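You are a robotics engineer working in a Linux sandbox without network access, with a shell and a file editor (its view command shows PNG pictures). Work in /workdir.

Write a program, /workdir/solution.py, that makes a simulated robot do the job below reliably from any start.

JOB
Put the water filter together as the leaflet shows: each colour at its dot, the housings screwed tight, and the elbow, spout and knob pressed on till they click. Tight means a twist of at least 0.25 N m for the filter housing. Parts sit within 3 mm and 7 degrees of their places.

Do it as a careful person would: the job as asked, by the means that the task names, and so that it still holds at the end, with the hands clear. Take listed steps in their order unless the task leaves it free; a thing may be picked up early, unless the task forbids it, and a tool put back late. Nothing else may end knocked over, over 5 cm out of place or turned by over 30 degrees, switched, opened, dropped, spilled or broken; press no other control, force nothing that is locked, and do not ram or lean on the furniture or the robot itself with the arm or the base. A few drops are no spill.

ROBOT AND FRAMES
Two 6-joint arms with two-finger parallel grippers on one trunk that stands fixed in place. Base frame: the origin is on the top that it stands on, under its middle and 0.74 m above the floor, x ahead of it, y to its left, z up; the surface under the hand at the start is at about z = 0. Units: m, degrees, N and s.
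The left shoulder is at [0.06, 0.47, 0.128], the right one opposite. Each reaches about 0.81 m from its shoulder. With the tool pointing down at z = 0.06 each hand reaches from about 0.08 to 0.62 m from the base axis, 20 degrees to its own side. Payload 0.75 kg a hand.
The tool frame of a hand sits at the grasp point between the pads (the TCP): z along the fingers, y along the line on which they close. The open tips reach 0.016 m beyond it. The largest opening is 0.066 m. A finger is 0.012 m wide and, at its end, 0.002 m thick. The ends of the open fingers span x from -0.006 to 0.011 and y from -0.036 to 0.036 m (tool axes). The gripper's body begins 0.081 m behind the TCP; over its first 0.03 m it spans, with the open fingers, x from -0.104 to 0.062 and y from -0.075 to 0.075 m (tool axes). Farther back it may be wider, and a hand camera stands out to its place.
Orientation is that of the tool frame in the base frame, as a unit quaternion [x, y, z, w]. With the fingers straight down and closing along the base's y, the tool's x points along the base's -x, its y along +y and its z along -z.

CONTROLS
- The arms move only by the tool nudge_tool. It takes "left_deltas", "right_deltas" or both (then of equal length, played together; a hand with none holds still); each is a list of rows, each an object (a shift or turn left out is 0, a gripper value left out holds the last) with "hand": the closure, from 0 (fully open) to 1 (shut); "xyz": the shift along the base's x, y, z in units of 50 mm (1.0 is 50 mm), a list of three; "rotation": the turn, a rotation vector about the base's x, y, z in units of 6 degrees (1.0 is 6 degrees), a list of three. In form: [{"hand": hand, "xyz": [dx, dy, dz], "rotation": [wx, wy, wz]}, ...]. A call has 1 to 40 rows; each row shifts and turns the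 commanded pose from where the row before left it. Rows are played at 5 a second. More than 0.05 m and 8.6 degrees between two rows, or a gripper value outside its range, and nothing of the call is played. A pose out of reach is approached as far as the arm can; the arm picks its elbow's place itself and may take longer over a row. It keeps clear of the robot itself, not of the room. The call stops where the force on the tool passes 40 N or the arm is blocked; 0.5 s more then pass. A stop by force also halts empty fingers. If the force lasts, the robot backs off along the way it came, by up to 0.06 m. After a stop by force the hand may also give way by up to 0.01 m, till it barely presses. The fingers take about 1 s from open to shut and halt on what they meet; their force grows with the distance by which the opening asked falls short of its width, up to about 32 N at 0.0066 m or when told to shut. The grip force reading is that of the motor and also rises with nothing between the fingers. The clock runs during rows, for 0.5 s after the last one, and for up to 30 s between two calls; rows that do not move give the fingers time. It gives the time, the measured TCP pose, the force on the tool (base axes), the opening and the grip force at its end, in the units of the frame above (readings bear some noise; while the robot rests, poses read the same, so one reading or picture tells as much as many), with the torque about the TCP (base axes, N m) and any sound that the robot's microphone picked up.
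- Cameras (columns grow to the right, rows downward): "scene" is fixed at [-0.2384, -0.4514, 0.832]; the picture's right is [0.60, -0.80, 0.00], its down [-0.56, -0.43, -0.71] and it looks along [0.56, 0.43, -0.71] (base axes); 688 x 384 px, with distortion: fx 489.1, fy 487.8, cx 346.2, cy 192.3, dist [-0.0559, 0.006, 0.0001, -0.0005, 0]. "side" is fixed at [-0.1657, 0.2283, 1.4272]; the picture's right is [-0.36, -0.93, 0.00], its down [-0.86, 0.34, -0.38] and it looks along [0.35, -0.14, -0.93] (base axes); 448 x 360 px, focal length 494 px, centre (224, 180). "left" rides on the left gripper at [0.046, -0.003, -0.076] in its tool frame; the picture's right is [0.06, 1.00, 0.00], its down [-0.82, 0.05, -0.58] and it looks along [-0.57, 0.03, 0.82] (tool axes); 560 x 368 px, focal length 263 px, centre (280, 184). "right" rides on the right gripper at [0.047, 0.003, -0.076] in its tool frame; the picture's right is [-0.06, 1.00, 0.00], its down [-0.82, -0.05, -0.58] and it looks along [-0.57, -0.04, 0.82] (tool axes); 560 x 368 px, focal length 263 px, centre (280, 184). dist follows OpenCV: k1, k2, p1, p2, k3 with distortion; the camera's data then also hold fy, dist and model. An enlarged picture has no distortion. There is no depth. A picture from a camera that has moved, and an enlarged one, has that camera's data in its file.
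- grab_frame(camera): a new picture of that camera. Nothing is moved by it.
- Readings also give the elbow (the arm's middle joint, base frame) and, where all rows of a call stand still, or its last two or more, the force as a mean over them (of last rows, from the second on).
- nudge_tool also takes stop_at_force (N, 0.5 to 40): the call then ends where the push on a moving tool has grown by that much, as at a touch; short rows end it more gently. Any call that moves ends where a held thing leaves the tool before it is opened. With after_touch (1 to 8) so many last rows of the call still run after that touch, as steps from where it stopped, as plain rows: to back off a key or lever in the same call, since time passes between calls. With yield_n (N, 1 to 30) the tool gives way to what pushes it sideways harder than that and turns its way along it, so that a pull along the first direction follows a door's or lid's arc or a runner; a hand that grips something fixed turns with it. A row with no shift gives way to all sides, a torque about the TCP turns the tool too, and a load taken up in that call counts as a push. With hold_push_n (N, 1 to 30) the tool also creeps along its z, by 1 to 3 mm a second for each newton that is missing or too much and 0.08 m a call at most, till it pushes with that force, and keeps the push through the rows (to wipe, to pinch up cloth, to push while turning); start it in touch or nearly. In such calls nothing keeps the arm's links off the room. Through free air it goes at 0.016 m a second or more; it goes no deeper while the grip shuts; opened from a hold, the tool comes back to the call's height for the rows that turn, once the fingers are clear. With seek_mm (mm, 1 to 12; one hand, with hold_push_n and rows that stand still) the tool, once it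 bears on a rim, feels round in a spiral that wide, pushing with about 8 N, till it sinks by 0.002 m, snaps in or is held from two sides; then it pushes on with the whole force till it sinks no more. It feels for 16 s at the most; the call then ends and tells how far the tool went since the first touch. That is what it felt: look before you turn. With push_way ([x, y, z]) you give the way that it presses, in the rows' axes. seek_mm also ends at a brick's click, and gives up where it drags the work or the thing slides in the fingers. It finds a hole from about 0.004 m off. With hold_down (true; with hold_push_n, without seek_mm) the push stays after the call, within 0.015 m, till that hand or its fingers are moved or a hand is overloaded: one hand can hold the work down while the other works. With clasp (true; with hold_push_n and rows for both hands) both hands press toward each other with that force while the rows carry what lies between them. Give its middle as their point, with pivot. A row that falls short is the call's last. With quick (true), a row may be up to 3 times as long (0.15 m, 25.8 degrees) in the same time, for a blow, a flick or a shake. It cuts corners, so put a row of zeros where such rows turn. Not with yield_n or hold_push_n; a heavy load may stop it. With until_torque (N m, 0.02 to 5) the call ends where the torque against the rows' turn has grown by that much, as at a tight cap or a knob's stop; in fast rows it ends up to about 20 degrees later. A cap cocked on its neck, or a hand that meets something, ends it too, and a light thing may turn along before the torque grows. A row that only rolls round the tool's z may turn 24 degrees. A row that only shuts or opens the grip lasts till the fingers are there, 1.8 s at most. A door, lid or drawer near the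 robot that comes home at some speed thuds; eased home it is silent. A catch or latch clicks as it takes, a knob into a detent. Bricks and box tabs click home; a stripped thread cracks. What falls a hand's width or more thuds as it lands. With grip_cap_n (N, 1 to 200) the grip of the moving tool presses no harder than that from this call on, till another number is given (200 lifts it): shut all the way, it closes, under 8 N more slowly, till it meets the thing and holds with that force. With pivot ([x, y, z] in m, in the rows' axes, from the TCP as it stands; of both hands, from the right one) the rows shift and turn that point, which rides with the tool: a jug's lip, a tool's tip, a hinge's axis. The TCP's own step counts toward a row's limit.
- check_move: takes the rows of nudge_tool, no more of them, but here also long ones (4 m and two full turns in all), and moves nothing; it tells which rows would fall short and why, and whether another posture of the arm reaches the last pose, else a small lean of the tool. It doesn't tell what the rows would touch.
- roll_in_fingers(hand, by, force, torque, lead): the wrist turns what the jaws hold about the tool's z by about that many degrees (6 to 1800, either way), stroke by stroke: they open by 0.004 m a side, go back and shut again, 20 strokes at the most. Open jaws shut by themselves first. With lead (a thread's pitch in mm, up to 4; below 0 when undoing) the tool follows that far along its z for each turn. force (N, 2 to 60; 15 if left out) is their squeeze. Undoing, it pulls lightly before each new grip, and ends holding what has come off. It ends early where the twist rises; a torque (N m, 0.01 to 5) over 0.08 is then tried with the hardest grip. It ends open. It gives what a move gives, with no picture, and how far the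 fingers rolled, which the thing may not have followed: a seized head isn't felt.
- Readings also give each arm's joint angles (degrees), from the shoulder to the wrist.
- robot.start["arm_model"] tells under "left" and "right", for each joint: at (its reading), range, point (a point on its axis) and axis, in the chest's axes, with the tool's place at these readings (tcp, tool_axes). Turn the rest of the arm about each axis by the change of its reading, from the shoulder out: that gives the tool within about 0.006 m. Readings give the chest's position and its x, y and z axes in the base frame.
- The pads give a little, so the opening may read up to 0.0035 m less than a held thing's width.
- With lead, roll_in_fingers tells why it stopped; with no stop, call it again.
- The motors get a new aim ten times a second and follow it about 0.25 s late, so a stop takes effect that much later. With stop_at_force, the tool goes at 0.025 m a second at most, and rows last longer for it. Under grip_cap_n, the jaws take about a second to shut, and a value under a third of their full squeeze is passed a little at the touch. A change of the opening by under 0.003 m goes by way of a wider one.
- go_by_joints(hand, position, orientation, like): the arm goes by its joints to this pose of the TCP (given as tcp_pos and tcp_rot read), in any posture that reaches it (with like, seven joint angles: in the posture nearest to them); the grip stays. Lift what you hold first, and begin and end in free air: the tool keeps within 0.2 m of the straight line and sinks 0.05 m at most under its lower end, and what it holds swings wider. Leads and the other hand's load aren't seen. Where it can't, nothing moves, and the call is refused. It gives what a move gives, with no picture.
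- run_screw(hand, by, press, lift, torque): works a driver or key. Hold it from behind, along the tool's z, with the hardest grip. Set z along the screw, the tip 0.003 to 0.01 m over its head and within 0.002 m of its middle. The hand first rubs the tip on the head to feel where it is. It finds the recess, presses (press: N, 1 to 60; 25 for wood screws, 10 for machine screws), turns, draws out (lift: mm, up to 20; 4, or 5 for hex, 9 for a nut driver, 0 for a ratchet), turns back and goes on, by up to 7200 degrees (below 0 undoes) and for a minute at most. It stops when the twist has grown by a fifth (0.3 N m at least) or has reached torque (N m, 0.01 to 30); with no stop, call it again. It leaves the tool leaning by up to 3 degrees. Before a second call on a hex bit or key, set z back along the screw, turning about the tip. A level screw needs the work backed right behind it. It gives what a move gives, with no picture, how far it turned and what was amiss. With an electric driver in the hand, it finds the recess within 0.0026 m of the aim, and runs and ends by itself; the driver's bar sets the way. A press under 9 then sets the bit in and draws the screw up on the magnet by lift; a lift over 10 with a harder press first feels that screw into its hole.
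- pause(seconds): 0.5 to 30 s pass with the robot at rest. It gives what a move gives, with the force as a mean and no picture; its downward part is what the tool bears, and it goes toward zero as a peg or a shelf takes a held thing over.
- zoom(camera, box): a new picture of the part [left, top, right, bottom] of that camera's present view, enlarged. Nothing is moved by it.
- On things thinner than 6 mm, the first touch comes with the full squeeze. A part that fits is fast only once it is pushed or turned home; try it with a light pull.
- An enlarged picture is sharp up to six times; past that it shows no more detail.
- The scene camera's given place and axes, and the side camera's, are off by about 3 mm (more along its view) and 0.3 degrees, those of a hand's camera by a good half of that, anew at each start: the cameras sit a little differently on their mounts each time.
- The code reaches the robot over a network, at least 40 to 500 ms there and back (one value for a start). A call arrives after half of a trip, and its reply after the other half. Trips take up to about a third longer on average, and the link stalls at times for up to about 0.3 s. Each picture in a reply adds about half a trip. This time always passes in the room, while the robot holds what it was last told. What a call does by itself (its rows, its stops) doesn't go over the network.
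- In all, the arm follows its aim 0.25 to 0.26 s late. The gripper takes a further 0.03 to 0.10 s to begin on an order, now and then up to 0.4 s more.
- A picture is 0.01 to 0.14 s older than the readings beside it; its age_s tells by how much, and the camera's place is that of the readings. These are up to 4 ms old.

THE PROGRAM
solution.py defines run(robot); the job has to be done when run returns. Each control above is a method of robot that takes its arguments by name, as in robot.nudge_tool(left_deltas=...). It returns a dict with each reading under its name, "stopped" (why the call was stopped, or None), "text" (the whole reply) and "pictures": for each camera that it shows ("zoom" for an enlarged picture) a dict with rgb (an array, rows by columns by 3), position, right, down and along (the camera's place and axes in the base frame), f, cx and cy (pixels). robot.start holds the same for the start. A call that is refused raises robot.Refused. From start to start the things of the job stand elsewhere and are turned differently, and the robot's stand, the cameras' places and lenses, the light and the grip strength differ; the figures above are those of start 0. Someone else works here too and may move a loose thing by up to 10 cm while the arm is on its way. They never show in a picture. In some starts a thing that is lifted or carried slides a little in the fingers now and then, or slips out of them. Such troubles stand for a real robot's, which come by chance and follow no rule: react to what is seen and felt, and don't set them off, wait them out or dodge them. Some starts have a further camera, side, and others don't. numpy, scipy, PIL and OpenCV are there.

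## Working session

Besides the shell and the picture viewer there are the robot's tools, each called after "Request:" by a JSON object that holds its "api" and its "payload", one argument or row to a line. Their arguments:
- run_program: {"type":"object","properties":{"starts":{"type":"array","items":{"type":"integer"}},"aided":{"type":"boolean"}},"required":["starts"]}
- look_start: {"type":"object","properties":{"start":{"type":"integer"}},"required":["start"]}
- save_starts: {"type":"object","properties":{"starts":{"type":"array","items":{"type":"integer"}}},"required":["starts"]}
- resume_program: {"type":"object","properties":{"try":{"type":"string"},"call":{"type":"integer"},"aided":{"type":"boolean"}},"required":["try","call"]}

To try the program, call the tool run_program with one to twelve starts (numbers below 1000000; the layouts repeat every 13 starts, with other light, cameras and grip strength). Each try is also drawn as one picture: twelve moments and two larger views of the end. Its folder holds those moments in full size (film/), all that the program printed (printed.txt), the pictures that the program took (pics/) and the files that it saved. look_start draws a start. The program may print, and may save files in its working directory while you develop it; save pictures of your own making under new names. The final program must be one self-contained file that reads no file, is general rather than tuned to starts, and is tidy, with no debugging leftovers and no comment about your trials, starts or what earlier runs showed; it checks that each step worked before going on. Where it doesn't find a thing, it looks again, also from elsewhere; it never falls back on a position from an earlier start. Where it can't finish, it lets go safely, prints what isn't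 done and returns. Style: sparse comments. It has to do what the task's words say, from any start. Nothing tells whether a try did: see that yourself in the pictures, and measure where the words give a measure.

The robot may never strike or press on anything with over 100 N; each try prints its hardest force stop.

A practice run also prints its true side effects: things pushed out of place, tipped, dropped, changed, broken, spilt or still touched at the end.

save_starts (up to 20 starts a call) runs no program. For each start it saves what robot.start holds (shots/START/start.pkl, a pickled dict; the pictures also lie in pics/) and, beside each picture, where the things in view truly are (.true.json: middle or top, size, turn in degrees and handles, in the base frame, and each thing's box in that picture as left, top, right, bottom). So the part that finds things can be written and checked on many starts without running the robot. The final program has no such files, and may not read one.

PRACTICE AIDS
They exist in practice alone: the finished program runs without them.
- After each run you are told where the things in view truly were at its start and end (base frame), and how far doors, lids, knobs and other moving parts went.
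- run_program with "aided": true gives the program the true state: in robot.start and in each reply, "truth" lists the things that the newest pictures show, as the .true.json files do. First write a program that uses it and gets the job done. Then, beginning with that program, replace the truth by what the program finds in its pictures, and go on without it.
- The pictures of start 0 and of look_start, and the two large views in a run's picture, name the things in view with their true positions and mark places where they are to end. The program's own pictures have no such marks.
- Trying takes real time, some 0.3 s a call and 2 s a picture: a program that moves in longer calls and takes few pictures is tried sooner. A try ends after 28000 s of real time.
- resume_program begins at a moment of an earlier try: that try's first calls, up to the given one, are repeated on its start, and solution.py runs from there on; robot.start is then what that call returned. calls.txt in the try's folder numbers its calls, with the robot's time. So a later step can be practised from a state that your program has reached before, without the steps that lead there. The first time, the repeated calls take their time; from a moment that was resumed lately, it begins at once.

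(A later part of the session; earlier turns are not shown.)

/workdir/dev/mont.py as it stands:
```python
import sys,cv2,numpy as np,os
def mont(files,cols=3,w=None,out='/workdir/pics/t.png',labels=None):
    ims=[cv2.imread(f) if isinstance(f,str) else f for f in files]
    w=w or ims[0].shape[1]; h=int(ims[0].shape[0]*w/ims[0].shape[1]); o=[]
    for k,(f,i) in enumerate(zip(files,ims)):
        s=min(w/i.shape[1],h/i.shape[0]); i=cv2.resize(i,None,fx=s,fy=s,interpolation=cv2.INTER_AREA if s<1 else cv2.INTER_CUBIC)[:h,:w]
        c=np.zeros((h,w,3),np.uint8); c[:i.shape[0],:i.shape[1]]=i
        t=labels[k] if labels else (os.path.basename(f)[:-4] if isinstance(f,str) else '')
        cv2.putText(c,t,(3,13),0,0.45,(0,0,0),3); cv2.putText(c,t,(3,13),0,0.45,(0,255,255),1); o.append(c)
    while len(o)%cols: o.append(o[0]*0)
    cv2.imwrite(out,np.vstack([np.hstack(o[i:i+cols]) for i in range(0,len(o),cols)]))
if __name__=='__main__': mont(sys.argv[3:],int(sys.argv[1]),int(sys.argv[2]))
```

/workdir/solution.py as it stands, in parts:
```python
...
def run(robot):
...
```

Request:
{"api": "run_program", "payload": {
  "starts": [64,65,66,67,68,69,70,71,72,73,74,75]
}}

```text
start 64: the program ran to its end; ended at 1863 s after 1242 calls; force stops 0; side effects: none; picture: runs/043_start64/film.png
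truly, at the start (base frame, m): filter base middle [0.372, -0.05, 0.043], turned 85.0 degrees; housing seal middle [0.474, 0.294, 0.011], turned 110.0 degrees; cartridge washer middle [0.386, 0.126, 0.015], turned -127.0 degrees; sediment cartridge middle [0.436, 0.372, 0.043], turned -6.0 degrees; cartridge cap middle [0.191, -0.209, 0.018], turned -18.0 degrees; housing seal middle [0.241, 0.343, 0.015], turned -161.0 degrees; cartridge washer middle [0.026, 0.204, 0.003], turned -48.0 degrees; carbon cartridge middle [0.28, 0.439, 0.031], turned 15.0 degrees; cartridge cap middle [0.301, -0.312, 0.018], turned -116.0 degrees; housing seal middle [0.275, 0.154, 0.015], turned 53.0 degrees; cartridge washer middle [0.185, 0.459, 0.003], turned 145.0 degrees; mineral cartridge middle [0.137, 0.029, 0.031], turned 111.0 degrees; cartridge cap middle [0.336, -0.399, 0.013], turned -7.0 degrees; flow limiter middle [0.141, 0.227, 0.009], turned 173.0 degrees; check valve middle [0.141, 0.115, 0.009], turned 123.0 degrees; filter housing middle [0.525, -0.238, 0.027], turned 94.0 degrees
truly, at the end (base frame, m): filter base middle [0.364, -0.052, 0.043], turned 85.0 degrees; housing seal middle [0.342, 0.035, 0.04], turned 45.0 degrees; cartridge washer middle [0.327, -0.134, 0.054], turned -162.0 degrees; sediment cartridge middle [0.327, -0.134, 0.088], turned -10.0 degrees; cartridge cap middle [0.326, -0.133, 0.118], turned -22.0 degrees; housing seal middle [0.334, -0.05, 0.04], turned -166.0 degrees; cartridge washer middle [0.334, -0.049, 0.054], turned -8.0 degrees; carbon cartridge middle [0.334, -0.05, 0.088], turned -170.0 degrees; cartridge cap middle [0.334, -0.049, 0.118], turned -45.0 degrees; housing seal middle [0.326, -0.134, 0.04], turned 20.0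 degrees; cartridge washer middle [0.342, 0.035, 0.054], turned 80.0 degrees; mineral cartridge middle [0.342, 0.035, 0.088], turned 77.0 degrees; cartridge cap middle [0.342, 0.036, 0.118], turned 143.0 degrees; check valve middle [0.415, 0.043, 0.054], turned 133.0 degrees; filter housing middle [0.342, 0.035, 0.087], turned -132.0 degrees; filter housing middle [0.334, -0.05, 0.087], turned -88.0 degrees
Trouble: the carbon cartridge is not where it was.
Trouble: the carbon cartridge is not where it was.
The filter is put together.

start 65: the program ran to its end; ended at 1493 s after 1193 calls; force stops 0; side effects: none; picture: runs/043_start65/film.png
truly, at the start (base frame, m): filter base middle [0.405, 0.015, 0.043], turned -90.0 degrees; housing seal middle [0.377, 0.299, 0.015], turned 159.0 degrees; cartridge washer middle [0.335, 0.467, 0.003], turned 40.0 degrees; sediment cartridge middle [0.512, 0.298, 0.043], turned -131.0 degrees; cartridge cap middle [0.211, 0.018, 0.016], turned 12.0 degrees; housing seal middle [0.292, 0.196, 0.015], turned -166.0 degrees; cartridge washer middle [0.525, 0.459, 0.003], turned -66.0 degrees; carbon cartridge middle [0.176, 0.379, 0.031], turned 154.0 degrees; cartridge cap middle [0.288, -0.26, 0.018], turned -107.0 degrees; housing seal middle [0.192, 0.489, 0.003], turned -14.0 degrees; cartridge washer middle [0.211, 0.216, 0.012], turned -1.0 degrees; mineral cartridge middle [0.419, 0.209, 0.043], turned 81.0 degrees; cartridge cap middle [0.432, -0.336, 0.018], turned -39.0 degrees; flow limiter middle [0.441, -0.141, 0.021], turned 100.0 degrees; check valve middle [0.312, -0.049, 0.021], turned -138.0 degrees; filter housing middle [0.367, -0.219, 0.057], turned 107.0 degrees
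truly, at the end (base frame, m): filter base middle [0.406, 0.015, 0.043], turned -90.0 degrees; housing seal middle [0.436, 0.1, 0.04], turned 145.0 degrees; cartridge washer middle [0.435, 0.015, 0.054], turned -9.0 degrees; sediment cartridge middle [0.435, 0.1, 0.088], turned -160.0 degrees; cartridge cap middle [0.436, 0.1, 0.118], turned -105.0 degrees; housing seal middle [0.436, 0.015, 0.04], turned -167.0 degrees; cartridge washer middle [0.435, 0.1, 0.054], turned -110.0 degrees; carbon cartridge middle [0.436, 0.015, 0.088], turned -40.0 degrees; cartridge cap middle [0.436, -0.07, 0.118], turned -32.0 degrees; housing seal middle [0.436, -0.07, 0.04], turned 129.0 degrees; cartridge washer middle [0.436, -0.07, 0.054], turned 94.0 degrees; mineral cartridge middle [0.436, -0.07, 0.088], turned 98.0 degrees; cartridge cap middle [0.436, 0.014, 0.118], turned -42.0 degrees; filter housing middle [0.436, 0.1, 0.087], turned 131.0 degrees; filter housing middle [0.436, 0.015, 0.087], turned -95.0 degrees; filter housing middle [0.436, -0.07, 0.087], turned -161.0 degrees
The filter is put together.

start 66: the program ran to its end; ended at 1383 s after 1067 calls; force stops 0; side effects: none; picture: runs/043_start66/film.png
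truly, at the start (base frame, m): filter base middle [0.405, 0.015, 0.043], turned -90.0 degrees; housing seal middle [0.157, 0.114, 0.003], turned 165.0 degrees; cartridge washer middle [0.493, 0.211, 0.015], turned 81.0 degrees; sediment cartridge middle [0.502, 0.307, 0.043], turned -86.0 degrees; cartridge cap middle [0.122, -0.162, 0.006], turned 111.0 degrees; housing seal middle [0.261, 0.208, 0.015], turned -64.0 degrees; cartridge washer middle [0.416, 0.292, 0.015], turned -12.0 degrees; carbon cartridge middle [0.43, 0.396, 0.043], turned -85.0 degrees; cartridge cap middle [0.346, -0.473, 0.006], turned 174.0 degrees; housing seal middle [0.274, 0.11, 0.015], turned -153.0 degrees; cartridge washer middle [0.102, 0.226, 0.003], turned 176.0 degrees; mineral cartridge middle [0.17, 0.209, 0.031], turned -23.0 degrees; cartridge cap middle [0.529, -0.349, 0.013], turned 129.0 degrees; flow limiter middle [0.202, -0.027, 0.009], turned -26.0 degrees; filter housing middle [0.45, -0.175, 0.057], turned -90.0 degrees; filter housing middle [0.388, -0.324, 0.057], turned -89.0 degrees
truly, at the end (base frame, m): filter base middle [0.408, 0.015, 0.043], turned -90.0 degrees; housing seal middle [0.438, -0.071, 0.04], turned 135.0 degrees; cartridge washer middle [0.439, 0.014, 0.054], turned 64.0 degrees; sediment cartridge middle [0.439, 0.1, 0.088], turned -117.0 degrees; cartridge cap middle [0.439, 0.099, 0.118], turned 171.0 degrees; housing seal middle [0.439, 0.1, 0.04], turned -66.0 degrees; cartridge washer middle [0.439, 0.1, 0.054], turned -30.0 degrees; carbon cartridge middle [0.438, 0.015, 0.088], turned -116.0 degrees; cartridge cap middle [0.438, -0.07, 0.118], turned -128.0 degrees; housing seal middle [0.438, 0.014, 0.04], turned -140.0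 degrees; cartridge washer middle [0.438, -0.07, 0.054], turned 130.0 degrees; mineral cartridge middle [0.438, -0.071, 0.088], turned -70.0 degrees; cartridge cap middle [0.438, 0.015, 0.118], turned -166.0 degrees; filter housing middle [0.438, 0.015, 0.087], turned -96.0 degrees; filter housing middle [0.439, 0.1, 0.087], turned -23.0 degrees; filter housing middle [0.438, -0.07, 0.087], turned -73.0 degrees
The filter is put together.

start 67: the program ran to its end; ended at 1395 s after 1137 calls; force stops 0; side effects: none; picture: runs/043_start67/film.png
truly, at the start (base frame, m): filter base middle [0.388, 0.036, 0.043], turned -95.0 degrees; housing seal middle [0.413, 0.385, 0.015], turned -175.0 degrees; cartridge washer middle [0.083, 0.054, 0.003], turned 156.0 degrees; sediment cartridge middle [0.382, 0.221, 0.043], turned 101.0 degrees; cartridge cap middle [0.149, -0.063, 0.013], turned -21.0 degrees; housing seal middle [0.04, 0.314, 0.003], turned 167.0 degrees; cartridge washer middle [0.274, 0.145, 0.015], turned 22.0 degrees; carbon cartridge middle [0.463, 0.318, 0.043], turned 96.0 degrees; cartridge cap middle [0.232, -0.441, 0.006], turned -150.0 degrees; housing seal middle [0.201, 0.278, 0.015], turned 4.0 degrees; cartridge washer middle [0.209, 0.36, 0.015], turned 121.0 degrees; mineral cartridge middle [0.258, 0.442, 0.031], turned 89.0 degrees; cartridge cap middle [0.159, -0.337, 0.015], turned -155.0 degrees; flow limiter middle [0.277, -0.071, 0.021], turned -144.0 degrees; check valve middle [0.371, -0.143, 0.021], turned -82.0 degrees; filter housing middle [0.264, -0.186, 0.057], turned 18.0 degrees
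truly, at the end (base frame, m): filter base middle [0.391, 0.036, 0.043], turned -94.0 degrees; housing seal middle [0.427, 0.118, 0.04], turned -179.0 degrees; cartridge washer middle [0.415, -0.051, 0.054], turned 165.0 degrees; sediment cartridge middle [0.426, 0.119, 0.088], turned 97.0 degrees; cartridge cap middle [0.426, 0.118, 0.118], turned 98.0 degrees; housing seal middle [0.415, -0.051, 0.04], turned -1.0 degrees; cartridge washer middle [0.426, 0.118, 0.054], turned 30.0 degrees; carbon cartridge middle [0.421, 0.034, 0.088], turned 62.0 degrees; cartridge cap middle [0.42, 0.034, 0.118], turned 129.0 degrees; housing seal middle [0.421, 0.034, 0.04], turned 2.0 degrees; cartridge washer middle [0.421, 0.034, 0.054], turned 165.0 degrees; mineral cartridge middle [0.415, -0.051, 0.088], turned -37.0 degrees; cartridge cap middle [0.415, -0.051, 0.118], turned 51.0 degrees; filter housing middle [0.426, 0.119, 0.087], turned 67.0 degrees; filter housing middle [0.421, 0.034, 0.087], turned 53.0 degrees; filter housing middle [0.415, -0.051, 0.087], turned 101.0 degrees
The filter is put together.

start 68: the program ran to its end; ended at 1419 s after 1166 calls; force stops 0; side effects: none; picture: runs/043_start68/film.png
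truly, at the start (base frame, m): filter base middle [0.405, 0.015, 0.043], turned -90.0 degrees; housing seal middle [0.249, 0.204, 0.015], turned 147.0 degrees; cartridge washer middle [0.335, 0.492, 0.003], turned 30.0 degrees; sediment cartridge middle [0.249, 0.299, 0.043], turned -38.0 degrees; cartridge cap middle [0.23, -0.167, 0.018], turned -179.0 degrees; housing seal middle [0.2, 0.11, 0.01], turned -152.0 degrees; cartridge washer middle [0.339, 0.271, 0.015], turned -103.0 degrees; carbon cartridge middle [0.495, 0.472, 0.018], turned -180.0 degrees; cartridge cap middle [0.562, -0.43, 0.006], turned -150.0 degrees; housing seal middle [0.194, 0.379, 0.009], turned 49.0 degrees; cartridge washer middle [0.572, 0.282, 0.003], turned -89.0 degrees; mineral cartridge middle [0.541, 0.366, 0.031], turned -170.0 degrees; cartridge cap middle [0.275, -0.383, 0.018], turned 150.0 degrees; flow limiter middle [0.499, 0.232, 0.021], turned -6.0 degrees; filter housing middle [0.45, -0.175, 0.057], turned -90.0 degrees; filter housing middle [0.388, -0.258, 0.057], turned -60.0 degrees
truly, at the end (base frame, m): filter base middle [0.409, 0.016, 0.043], turned -91.0 degrees; housing seal middle [0.44, 0.1, 0.04], turned 161.0 degrees; cartridge washer middle [0.438, -0.07, 0.054], turned -13.0 degrees; sediment cartridge middle [0.44, 0.1, 0.088], turned -38.0 degrees; cartridge cap middle [0.439, 0.1, 0.118], turned -151.0 degrees; housing seal middle [0.439, 0.015, 0.04], turned 165.0 degrees; cartridge washer middle [0.44, 0.1, 0.054], turned -101.0 degrees; carbon cartridge middle [0.439, 0.015, 0.088], turned -30.0 degrees; cartridge cap middle [0.439, 0.015, 0.118], turned -76.0 degrees; housing seal middle [0.438, -0.07, 0.04], turned 40.0 degrees;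 cartridge washer middle [0.439, 0.016, 0.054], turned -120.0 degrees; mineral cartridge middle [0.438, -0.07, 0.088], turned 114.0 degrees; cartridge cap middle [0.439, -0.069, 0.118], turned -178.0 degrees; filter housing middle [0.439, 0.015, 0.087], turned -67.0 degrees; filter housing middle [0.44, 0.1, 0.087], turned -40.0 degrees; filter housing middle [0.438, -0.07, 0.087], turned -67.0 degrees
Trouble: the seal is not where it was.
The filter is put together.

start 69: the program ran to its end; ended at 1406 s after 1082 calls; force stops 0; side effects: none; picture: runs/043_start69/film.png
truly, at the start (base frame, m): filter base middle [0.355, 0.015, 0.043], turned -90.0 degrees; housing seal middle [0.157, 0.081, 0.012], turned -7.0 degrees; cartridge washer middle [0.39, 0.285, 0.015], turned 82.0 degrees; sediment cartridge middle [0.338, 0.348, 0.043], turned 134.0 degrees; cartridge cap middle [0.151, -0.345, 0.013], turned 169.0 degrees; housing seal middle [0.156, 0.297, 0.011], turned 43.0 degrees; cartridge washer middle [0.545, 0.262, 0.003], turned -139.0 degrees; carbon cartridge middle [0.109, 0.16, 0.018], turned -89.0 degrees; cartridge cap middle [0.159, -0.084, 0.015], turned 177.0 degrees; housing seal middle [0.251, 0.434, 0.01], turned 3.0 degrees; cartridge washer middle [0.316, 0.425, 0.01], turned 147.0 degrees; mineral cartridge middle [0.476, 0.468, 0.018], turned -12.0 degrees; cartridge cap middle [0.576, -0.27, 0.006], turned -87.0 degrees; flow limiter middle [0.243, -0.014, 0.021], turned -16.0 degrees; check valve middle [0.289, 0.22, 0.021], turned -49.0 degrees; filter housing middle [0.4, -0.175, 0.057], turned -90.0 degrees
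truly, at the end (base frame, m): filter base middle [0.352, 0.014, 0.043], turned -90.0 degrees; housing seal middle [0.383, 0.014, 0.04], turned 128.0 degrees; cartridge washer middle [0.383, 0.099, 0.054], turned 55.0 degrees; sediment cartridge middle [0.383, 0.099, 0.088], turned 119.0 degrees; cartridge cap middle [0.382, -0.07, 0.118], turned 89.0 degrees; housing seal middle [0.382, -0.071, 0.04], turned -177.0 degrees; cartridge washer middle [0.382, -0.07, 0.054], turned -7.0 degrees; carbon cartridge middle [0.382, 0.014, 0.088], turned 63.0 degrees; cartridge cap middle [0.382, 0.099, 0.118], turned -54.0 degrees; housing seal middle [0.382, 0.099, 0.04], turned -137.0 degrees; cartridge washer middle [0.382, 0.014, 0.054], turned -11.0 degrees; mineral cartridge middle [0.381, -0.071, 0.088], turned -100.0 degrees; cartridge cap middle [0.381, 0.015, 0.118], turned -121.0 degrees; filter housing middle [0.382, 0.014, 0.087], turned -84.0 degrees; filter housing middle [0.383, 0.099, 0.087], turned -166.0 degrees; filter housing middle [0.382, -0.071, 0.087], turned -127.0 degrees
The filter is put together.

start 70: the program ran to its end; ended at 1810 s after 1323 calls; force stops 0; side effects: none; picture: runs/043_start70/film.png
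truly, at the start (base frame, m): filter base middle [0.405, 0.015, 0.043], turned -90.0 degrees; housing seal middle [0.421, 0.411, 0.015], turned -74.0 degrees; cartridge washer middle [0.27, 0.14, 0.015], turned -25.0 degrees; sediment cartridge middle [0.46, 0.32, 0.043], turned -90.0 degrees; cartridge cap middle [0.17, -0.09, 0.006], turned -130.0 degrees; housing seal middle [0.194, 0.37, 0.009], turned -3.0 degrees; cartridge washer middle [0.263, 0.225, 0.015], turned -105.0 degrees; carbon cartridge middle [0.437, 0.22, 0.043], turned -116.0 degrees; cartridge cap middle [0.21, -0.197, 0.016], turned -42.0 degrees; housing seal middle [0.286, 0.466, 0.003], turned 117.0 degrees; cartridge washer middle [0.51, 0.285, 0.015], turned -70.0 degrees; mineral cartridge middle [0.532, 0.424, 0.031], turned -26.0 degrees; cartridge cap middle [0.389, -0.471, 0.006], turned 51.0 degrees; flow limiter middle [0.197, 0.232, 0.007], turned 90.0 degrees; check valve middle [0.197, 0.186, 0.009], turned 81.0 degrees; filter housing middle [0.437, -0.178, 0.057], turned 5.0 degrees
truly, at the end (base frame, m): filter base middle [0.423, 0.021, 0.043], turned -99.0 degrees; housing seal middle [0.466, 0.1, 0.04], turned -112.0 degrees; cartridge washer middle [0.466, 0.1, 0.054], turned -19.0 degrees; sediment cartridge middle [0.466, 0.1, 0.088], turned -130.0 degrees; cartridge cap middle [0.466, 0.1, 0.118], turned -112.0 degrees; housing seal middle [0.441, -0.068, 0.04], turned -32.0 degrees; cartridge washer middle [0.453, 0.016, 0.054], turned -143.0 degrees; carbon cartridge middle [0.453, 0.016, 0.088], turned -171.0 degrees; cartridge cap middle [0.44, -0.069, 0.118], turned -154.0 degrees; housing seal middle [0.454, 0.016, 0.04], turned 49.0 degrees; cartridge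 washer middle [0.441, -0.068, 0.054], turned -140.0 degrees; mineral cartridge middle [0.441, -0.068, 0.088], turned -126.0 degrees; cartridge cap middle [0.453, 0.016, 0.118], turned 147.0 degrees; filter housing middle [0.453, 0.016, 0.087], turned 15.0 degrees; filter housing middle [0.44, -0.068, 0.087], turned -71.0 degrees; filter housing middle [0.466, 0.1, 0.087], turned 104.0 degrees
Trouble: the left arm was stopped: stopped in row 1 (left hand): the held thing left the tool; the commanded pose is now the measured one.
Trouble: the right arm was stopped: stopped in row 11 (right hand): the held thing left the tool; the commanded pose is now the measured one.
Trouble: the base is not where it was.
The filter is put together.

start 71: the program ran to its end; ended at 1745 s after 1118 calls; force stops 0; side effects: none; picture: runs/043_start71/film.png
truly, at the start (base frame, m): filter base middle [0.355, 0.015, 0.043], turned -90.0 degrees; housing seal middle [0.1, 0.147, 0.003], turned 152.0 degrees; cartridge washer middle [0.183, 0.469, 0.003], turned -44.0 degrees; sediment cartridge middle [0.12, 0.349, 0.031], turned -134.0 degrees; cartridge cap middle [0.311, -0.234, 0.018], turned -139.0 degrees; housing seal middle [0.218, 0.024, 0.015], turned -7.0 degrees; cartridge washer middle [0.396, 0.299, 0.015], turned -117.0 degrees; carbon cartridge middle [0.515, 0.45, 0.018], turned 123.0 degrees; cartridge cap middle [0.215, -0.192, 0.018], turned -19.0 degrees; housing seal middle [0.244, 0.307, 0.015], turned -2.0 degrees; cartridge washer middle [0.249, 0.472, 0.003], turned -129.0 degrees; mineral cartridge middle [0.496, 0.343, 0.031], turned -83.0 degrees; cartridge cap middle [0.068, -0.273, 0.006], turned 134.0 degrees; flow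 limiter middle [0.257, 0.082, 0.021], turned -59.0 degrees; check valve middle [0.455, -0.076, 0.021], turned -92.0 degrees; filter housing middle [0.4, -0.175, 0.057], turned -90.0 degrees
truly, at the end (base frame, m): filter base middle [0.355, 0.015, 0.043], turned -90.0 degrees; housing seal middle [0.385, 0.015, 0.04], turned 168.0 degrees; cartridge washer middle [0.385, -0.07, 0.054], turned -178.0 degrees; sediment cartridge middle [0.386, 0.1, 0.088], turned -44.0 degrees; cartridge cap middle [0.384, 0.015, 0.118], turned -124.0 degrees; housing seal middle [0.385, 0.1, 0.04], turned 23.0 degrees; cartridge washer middle [0.385, 0.1, 0.054], turned -132.0 degrees; carbon cartridge middle [0.385, 0.015, 0.088], turned -165.0 degrees; cartridge cap middle [0.385, 0.1, 0.118], turned 38.0 degrees; housing seal middle [0.384, -0.07, 0.04], turned -73.0 degrees; cartridge washer middle [0.385, 0.014, 0.054], turned -161.0 degrees; mineral cartridge middle [0.384, -0.07, 0.088], turned -143.0 degrees; cartridge cap middle [0.384, -0.069, 0.118], turned 74.0 degrees; filter housing middle [0.385, 0.015, 0.087], turned -81.0 degrees; filter housing middle [0.385, 0.1, 0.087], turned -35.0 degrees; filter housing middle [0.385, -0.07, 0.087], turned -122.0 degrees
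Trouble: the housing is not where it was.
The filter is put together.

start 72: the program ran to its end; ended at 1862 s after 1148 calls; force stops 0; side effects: none; picture: runs/043_start72/film.png
truly, at the start (base frame, m): filter base middle [0.384, 0.12, 0.043], turned -99.0 degrees; housing seal middle [0.248, 0.177, 0.015], turned -5.0 degrees; cartridge washer middle [0.157, -0.106, 0.003], turned 145.0 degrees; sediment cartridge middle [0.461, 0.374, 0.043], turned -176.0 degrees; cartridge cap middle [0.249, 0.069, 0.018], turned 160.0 degrees; housing seal middle [0.318, 0.469, 0.003], turned -10.0 degrees; carbon cartridge middle [0.491, 0.464, 0.031], turned -53.0 degrees; cartridge cap middle [0.373, -0.416, 0.006], turned 16.0 degrees; housing seal middle [0.52, 0.298, 0.013], turned 175.0 degrees; cartridge washer middle [0.607, 0.324, 0.003], turned 88.0 degrees; mineral cartridge middle [0.236, 0.329, 0.043], turned -33.0 degrees; cartridge cap middle [0.269, -0.238, 0.018], turned -107.0 degrees; check valve middle [0.158, -0.224, 0.007], turned -56.0 degrees; filter housing middle [0.476, -0.175, 0.057], turned 93.0 degrees; filter housing middle [0.396, -0.241, 0.057], turned -77.0 degrees; filter housing middle [0.488, -0.349, 0.057], turned -104.0 degrees
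truly, at the end (base frame, m): filter base middle [0.387, 0.123, 0.043], turned -100.0 degrees; housing seal middle [0.431, 0.201, 0.04], turned 17.0 degrees; cartridge washer middle [0.416, 0.117, 0.054], turned -164.0 degrees; sediment cartridge middle [0.431, 0.201, 0.088], turned 159.0 degrees; cartridge cap middle [0.43, 0.201, 0.118], turned -179.0 degrees; housing seal middle [0.416, 0.117, 0.04], turned -51.0 degrees; cartridge washer middle [0.402, 0.034, 0.054], turned -95.0 degrees; carbon cartridge middle [0.417, 0.118, 0.088], turned -93.0 degrees; cartridge cap middle [0.416, 0.118, 0.118], turned 69.0 degrees; housing seal middle [0.402, 0.034, 0.04], turned -133.0 degrees; cartridge washer middle [0.431, 0.201, 0.054], turned -8.0 degrees; mineral cartridge middle [0.402, 0.034, 0.088], turned 2.0 degrees; cartridge cap middle [0.403, 0.034, 0.118], turned 1.0 degrees; check valve middle [0.328, 0.031, 0.054], turned 90.0 degrees; filter housing middle [0.417, 0.118, 0.087], turned 177.0 degrees; filter housing middle [0.402, 0.034, 0.087], turned -93.0 degrees
Trouble: the seal is not where it was.
The filter is put together.

start 73: the program ran to its end; ended at 1495 s after 1146 calls; force stops 0; side effects: none; picture: runs/043_start73/film.png
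truly, at the start (base frame, m): filter base middle [0.405, 0.015, 0.043], turned -90.0 degrees; housing seal middle [0.451, 0.354, 0.015], turned 16.0 degrees; cartridge washer middle [0.508, 0.42, 0.012], turned -165.0 degrees; sediment cartridge middle [0.378, 0.221, 0.043], turned 37.0 degrees; cartridge cap middle [0.241, -0.341, 0.018], turned -149.0 degrees; housing seal middle [0.252, 0.138, 0.015], turned 162.0 degrees; cartridge washer middle [0.149, 0.279, 0.003], turned -12.0 degrees; carbon cartridge middle [0.509, 0.283, 0.043], turned 150.0 degrees; cartridge cap middle [0.377, -0.303, 0.018], turned 123.0 degrees; housing seal middle [0.305, 0.383, 0.015], turned 70.0 degrees; cartridge washer middle [0.341, 0.48, 0.003], turned -92.0 degrees; mineral cartridge middle [0.357, 0.296, 0.043], turned 71.0 degrees; cartridge cap middle [0.521, -0.343, 0.015], turned -32.0 degrees; flow limiter middle [0.266, 0.228, 0.021], turned -75.0 degrees; check valve middle [0.242, -0.059, 0.021], turned -65.0 degrees; filter housing middle [0.45, -0.175, 0.057], turned -90.0 degrees
truly, at the end (base frame, m): filter base middle [0.405, 0.019, 0.043], turned -89.0 degrees; housing seal middle [0.434, 0.105, 0.04], turned -11.0 degrees; cartridge washer middle [0.437, -0.065, 0.054], turned 40.0 degrees; sediment cartridge middle [0.433, 0.104, 0.088], turned 38.0 degrees; cartridge cap middle [0.433, 0.104, 0.118], turned -87.0 degrees; housing seal middle [0.436, 0.019, 0.04], turned 179.0 degrees; cartridge washer middle [0.435, 0.02, 0.054], turned 95.0 degrees; carbon cartridge middle [0.435, 0.02, 0.088], turned 137.0 degrees; housing seal middle [0.436, -0.066, 0.04], turned 11.0 degrees; cartridge washer middle [0.433, 0.105, 0.054], turned -137.0 degrees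; mineral cartridge middle [0.436, -0.066, 0.088], turned 88.0 degrees; cartridge cap middle [0.434, 0.02, 0.118], turned 32.0 degrees; flow limiter middle [0.36, 0.119, 0.054], turned -74.0 degrees; check valve middle [0.364, -0.082, 0.054], turned -96.0 degrees; filter housing middle [0.435, 0.02, 0.087], turned -112.0 degrees; filter housing middle [0.433, 0.105, 0.087], turned -33.0 degrees
Trouble: the washer is not where it was.
The filter is put together.

start 74: the program ran to its end; ended at 1578 s after 1271 calls; force stops 0; side effects: none; picture: runs/043_start74/film.png
truly, at the start (base frame, m): filter base middle [0.405, 0.015, 0.043], turned -90.0 degrees; housing seal middle [0.432, 0.275, 0.015], turned 4.0 degrees; cartridge washer middle [0.145, -0.081, 0.003], turned -74.0 degrees; sediment cartridge middle [0.287, 0.31, 0.043], turned -5.0 degrees; cartridge cap middle [0.292, -0.17, 0.018], turned 57.0 degrees; housing seal middle [0.135, 0.047, 0.003], turned 54.0 degrees; cartridge washer middle [0.126, 0.295, 0.003], turned -72.0 degrees; carbon cartridge middle [0.498, 0.213, 0.043], turned -75.0 degrees; cartridge cap middle [0.276, -0.058, 0.018], turned 149.0 degrees; housing seal middle [0.245, 0.455, 0.003], turned -92.0 degrees; cartridge washer middle [0.329, 0.46, 0.003], turned -123.0 degrees; mineral cartridge middle [0.19, 0.331, 0.031], turned 126.0 degrees; cartridge cap middle [0.42, -0.381, 0.018], turned 19.0 degrees; flow limiter middle [0.259, -0.236, 0.021], turned -31.0 degrees; check valve middle [0.198, -0.139, 0.007], turned 90.0 degrees; filter housing middle [0.45, -0.175, 0.057], turned -90.0 degrees
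truly, at the end (base frame, m): filter base middle [0.405, 0.017, 0.043], turned -90.0 degrees; housing seal middle [0.435, 0.102, 0.04], turned -25.0 degrees; cartridge washer middle [0.436, 0.018, 0.054], turned -44.0 degrees; sediment cartridge middle [0.435, 0.102, 0.088], turned -19.0 degrees; cartridge cap middle [0.435, 0.016, 0.118], turned 88.0 degrees; housing seal middle [0.435, 0.018, 0.04], turned 100.0 degrees; cartridge washer middle [0.436, -0.068, 0.054], turned -115.0 degrees; carbon cartridge middle [0.435, 0.017, 0.088], turned -89.0 degrees; cartridge cap middle [0.434, 0.102, 0.118], turned 180.0 degrees; housing seal middle [0.436, -0.068, 0.04], turned -137.0 degrees; cartridge washer middle [0.435, 0.102, 0.054], turned -160.0 degrees; mineral cartridge middle [0.436, -0.068, 0.088], turned 53.0 degrees; cartridge cap middle [0.436, -0.068, 0.118], turned 9.0 degrees; filter housing middle [0.435, 0.017, 0.087], turned -67.0 degrees; filter housing middle [0.434, 0.102, 0.087], turned -158.0 degrees; filter housing middle [0.436, -0.068, 0.087], turned 69.0 degrees
Trouble: the housing is not where it was.
Trouble: the knob is not where it was.
The filter is put together.

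start 75: the program ran to its end; ended at 1441 s after 1187 calls; force stops 0; side effects: none; picture: runs/043_start75/film.png
truly, at the start (base frame, m): filter base middle [0.405, 0.015, 0.043], turned -90.0 degrees; housing seal middle [0.197, 0.149, 0.01], turned 0.0 degrees; cartridge washer middle [0.392, 0.322, 0.015], turned 77.0 degrees; sediment cartridge middle [0.428, 0.457, 0.031], turned 28.0 degrees; cartridge cap middle [0.23, 0.018, 0.018], turned -17.0 degrees; housing seal middle [0.308, 0.32, 0.015], turned -133.0 degrees; cartridge washer middle [0.627, 0.306, 0.003], turned -153.0 degrees; carbon cartridge middle [0.313, 0.451, 0.031], turned 142.0 degrees; cartridge cap middle [0.379, -0.466, 0.006], turned -80.0 degrees; housing seal middle [0.215, 0.404, 0.011], turned -147.0 degrees; cartridge washer middle [0.487, 0.3, 0.015], turned 149.0 degrees; mineral cartridge middle [0.495, 0.221, 0.043], turned 0.0 degrees; cartridge cap middle [0.334, -0.355, 0.018], turned -180.0 degrees; flow limiter middle [0.426, 0.186, 0.021], turned 87.0 degrees; check valve middle [0.349, -0.149, 0.021], turned -119.0 degrees; filter housing middle [0.45, -0.175, 0.057], turned -90.0 degrees
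truly, at the end (base frame, m): filter base middle [0.405, 0.013, 0.043], turned -92.0 degrees; housing seal middle [0.435, 0.011, 0.04], turned -42.0 degrees; cartridge washer middle [0.438, 0.097, 0.054], turned 42.0 degrees; sediment cartridge middle [0.438, 0.096, 0.088], turned -20.0 degrees; cartridge cap middle [0.437, 0.097, 0.118], turned 8.0 degrees; housing seal middle [0.438, 0.096, 0.04], turned -151.0 degrees; cartridge washer middle [0.432, -0.074, 0.054], turned 161.0 degrees; carbon cartridge middle [0.434, 0.012, 0.088], turned 95.0 degrees; cartridge cap middle [0.431, -0.072, 0.118], turned -30.0 degrees; housing seal middle [0.432, -0.073, 0.04], turned 57.0 degrees; cartridge washer middle [0.434, 0.011, 0.054], turned 131.0 degrees; mineral cartridge middle [0.432, -0.073, 0.088], turned -48.0 degrees; cartridge cap middle [0.434, 0.012, 0.118], turned 161.0 degrees; filter housing middle [0.435, 0.012, 0.087], turned -116.0 degrees; filter housing middle [0.438, 0.097, 0.087], turned -16.0 degrees; filter housing middle [0.431, -0.073, 0.087], turned 78.0 degrees
The filter is put together.
```

```bash
cd /workdir; cmp solution.py release_043.py && cmp solution.py runs/043_start70/solution.py && echo same; cd dev; python - <<'EOF'
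import glob,os,subprocess,shutil
num=lambda p:int(os.path.basename(p).split('_')[0])
fs=[sorted([f for f in glob.glob(f'../runs/043_start{s}/pics/*.png') if 'zoom' not in f],key=num)[-1] for s in range(64,76)]
subprocess.run(['python','mont.py','4','480']+fs); shutil.copy('../pics/t.png','../pics/last_hand.png')
subprocess.run(['python','mont.py','4','480']+[glob.glob(f'../runs/043_start{s}/film/11_*.png')[0] for s in range(64,76)]); shutil.copy('../pics/t.png','../pics/ends.png')
EOF
grep -n go_by_joints ../runs/043_start70/calls.txt | awk '{print $1,$2}' | tr '\n' ';'; ls ../runs/043_start70/film
```

```text
same
3:3 1.9;5:5 3.2;150:150 195.4;151:151 196.3;215:215 272.6;647:647 789.5;648:648 790.4;652:652 795.3;1028:1028 1400.8;1185:1185 1640.9;1314:1314 1797.8;1319:1319 1803.2;00_0s.png
01_42s.png
02_90s.png
03_164s.png
04_263s.png
05_413s.png
06_637s.png
07_838s.png
08_1032s.png
09_1212s.png
10_1501s.png
11_1810s.png
```

View /workdir/pics/ends.png

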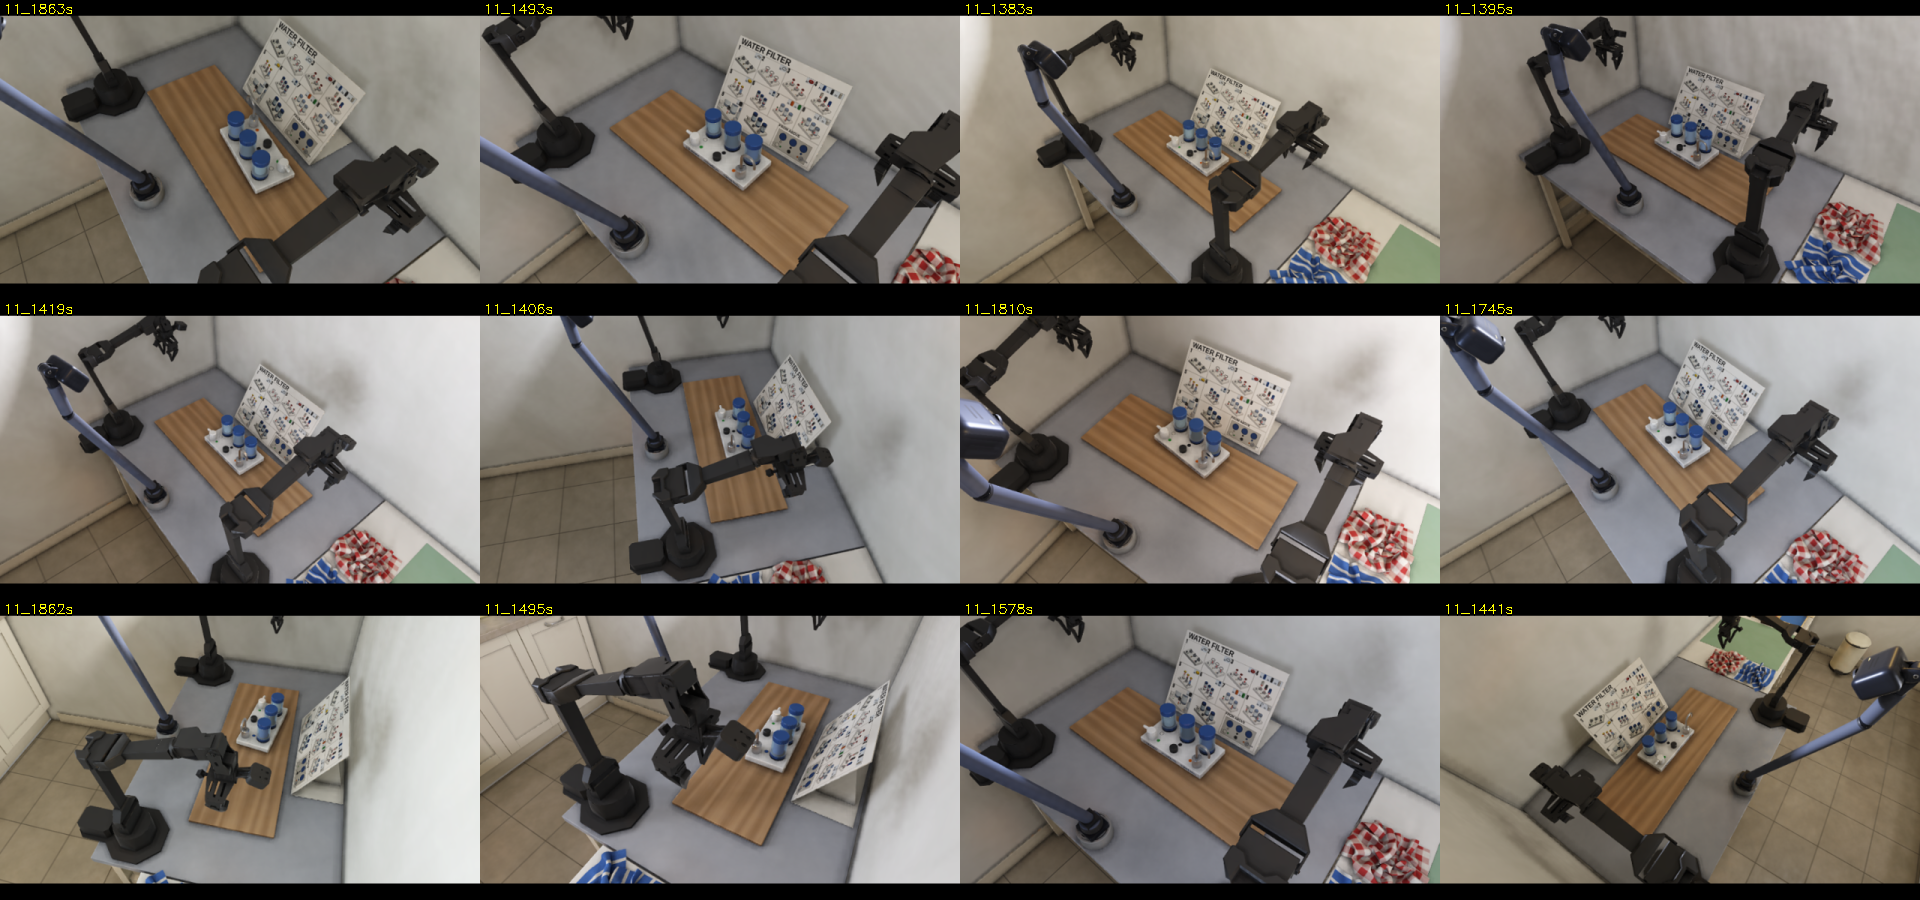

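View /workdir/pics/last_hand.png

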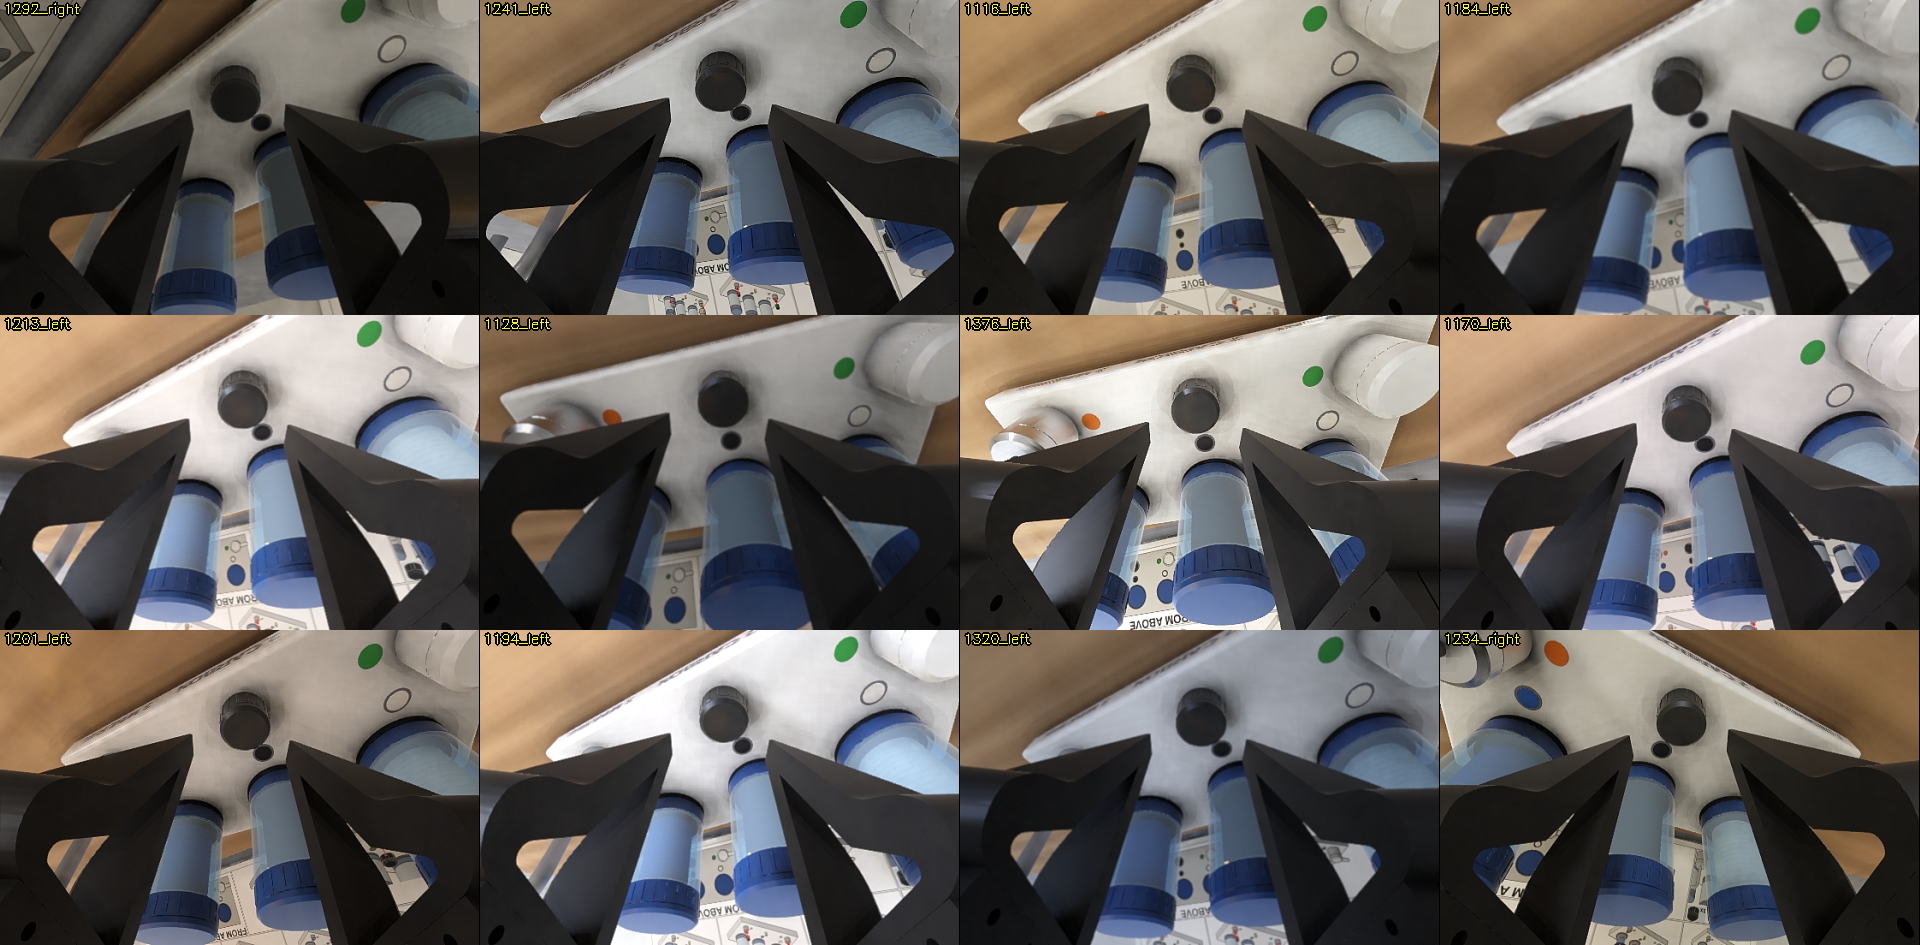

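```bash
cd /workdir && cmp solution.py release_043.py && echo same && ls -d runs/043* && ls runs/043_start70
```

```text
same
runs/043_start64
runs/043_start65
runs/043_start66
runs/043_start67
runs/043_start68
runs/043_start69
runs/043_start70
runs/043_start71
runs/043_start72
runs/043_start73
runs/043_start74
runs/043_start75
calls.txt
film
film.png
pics
printed.txt
solution.py
```

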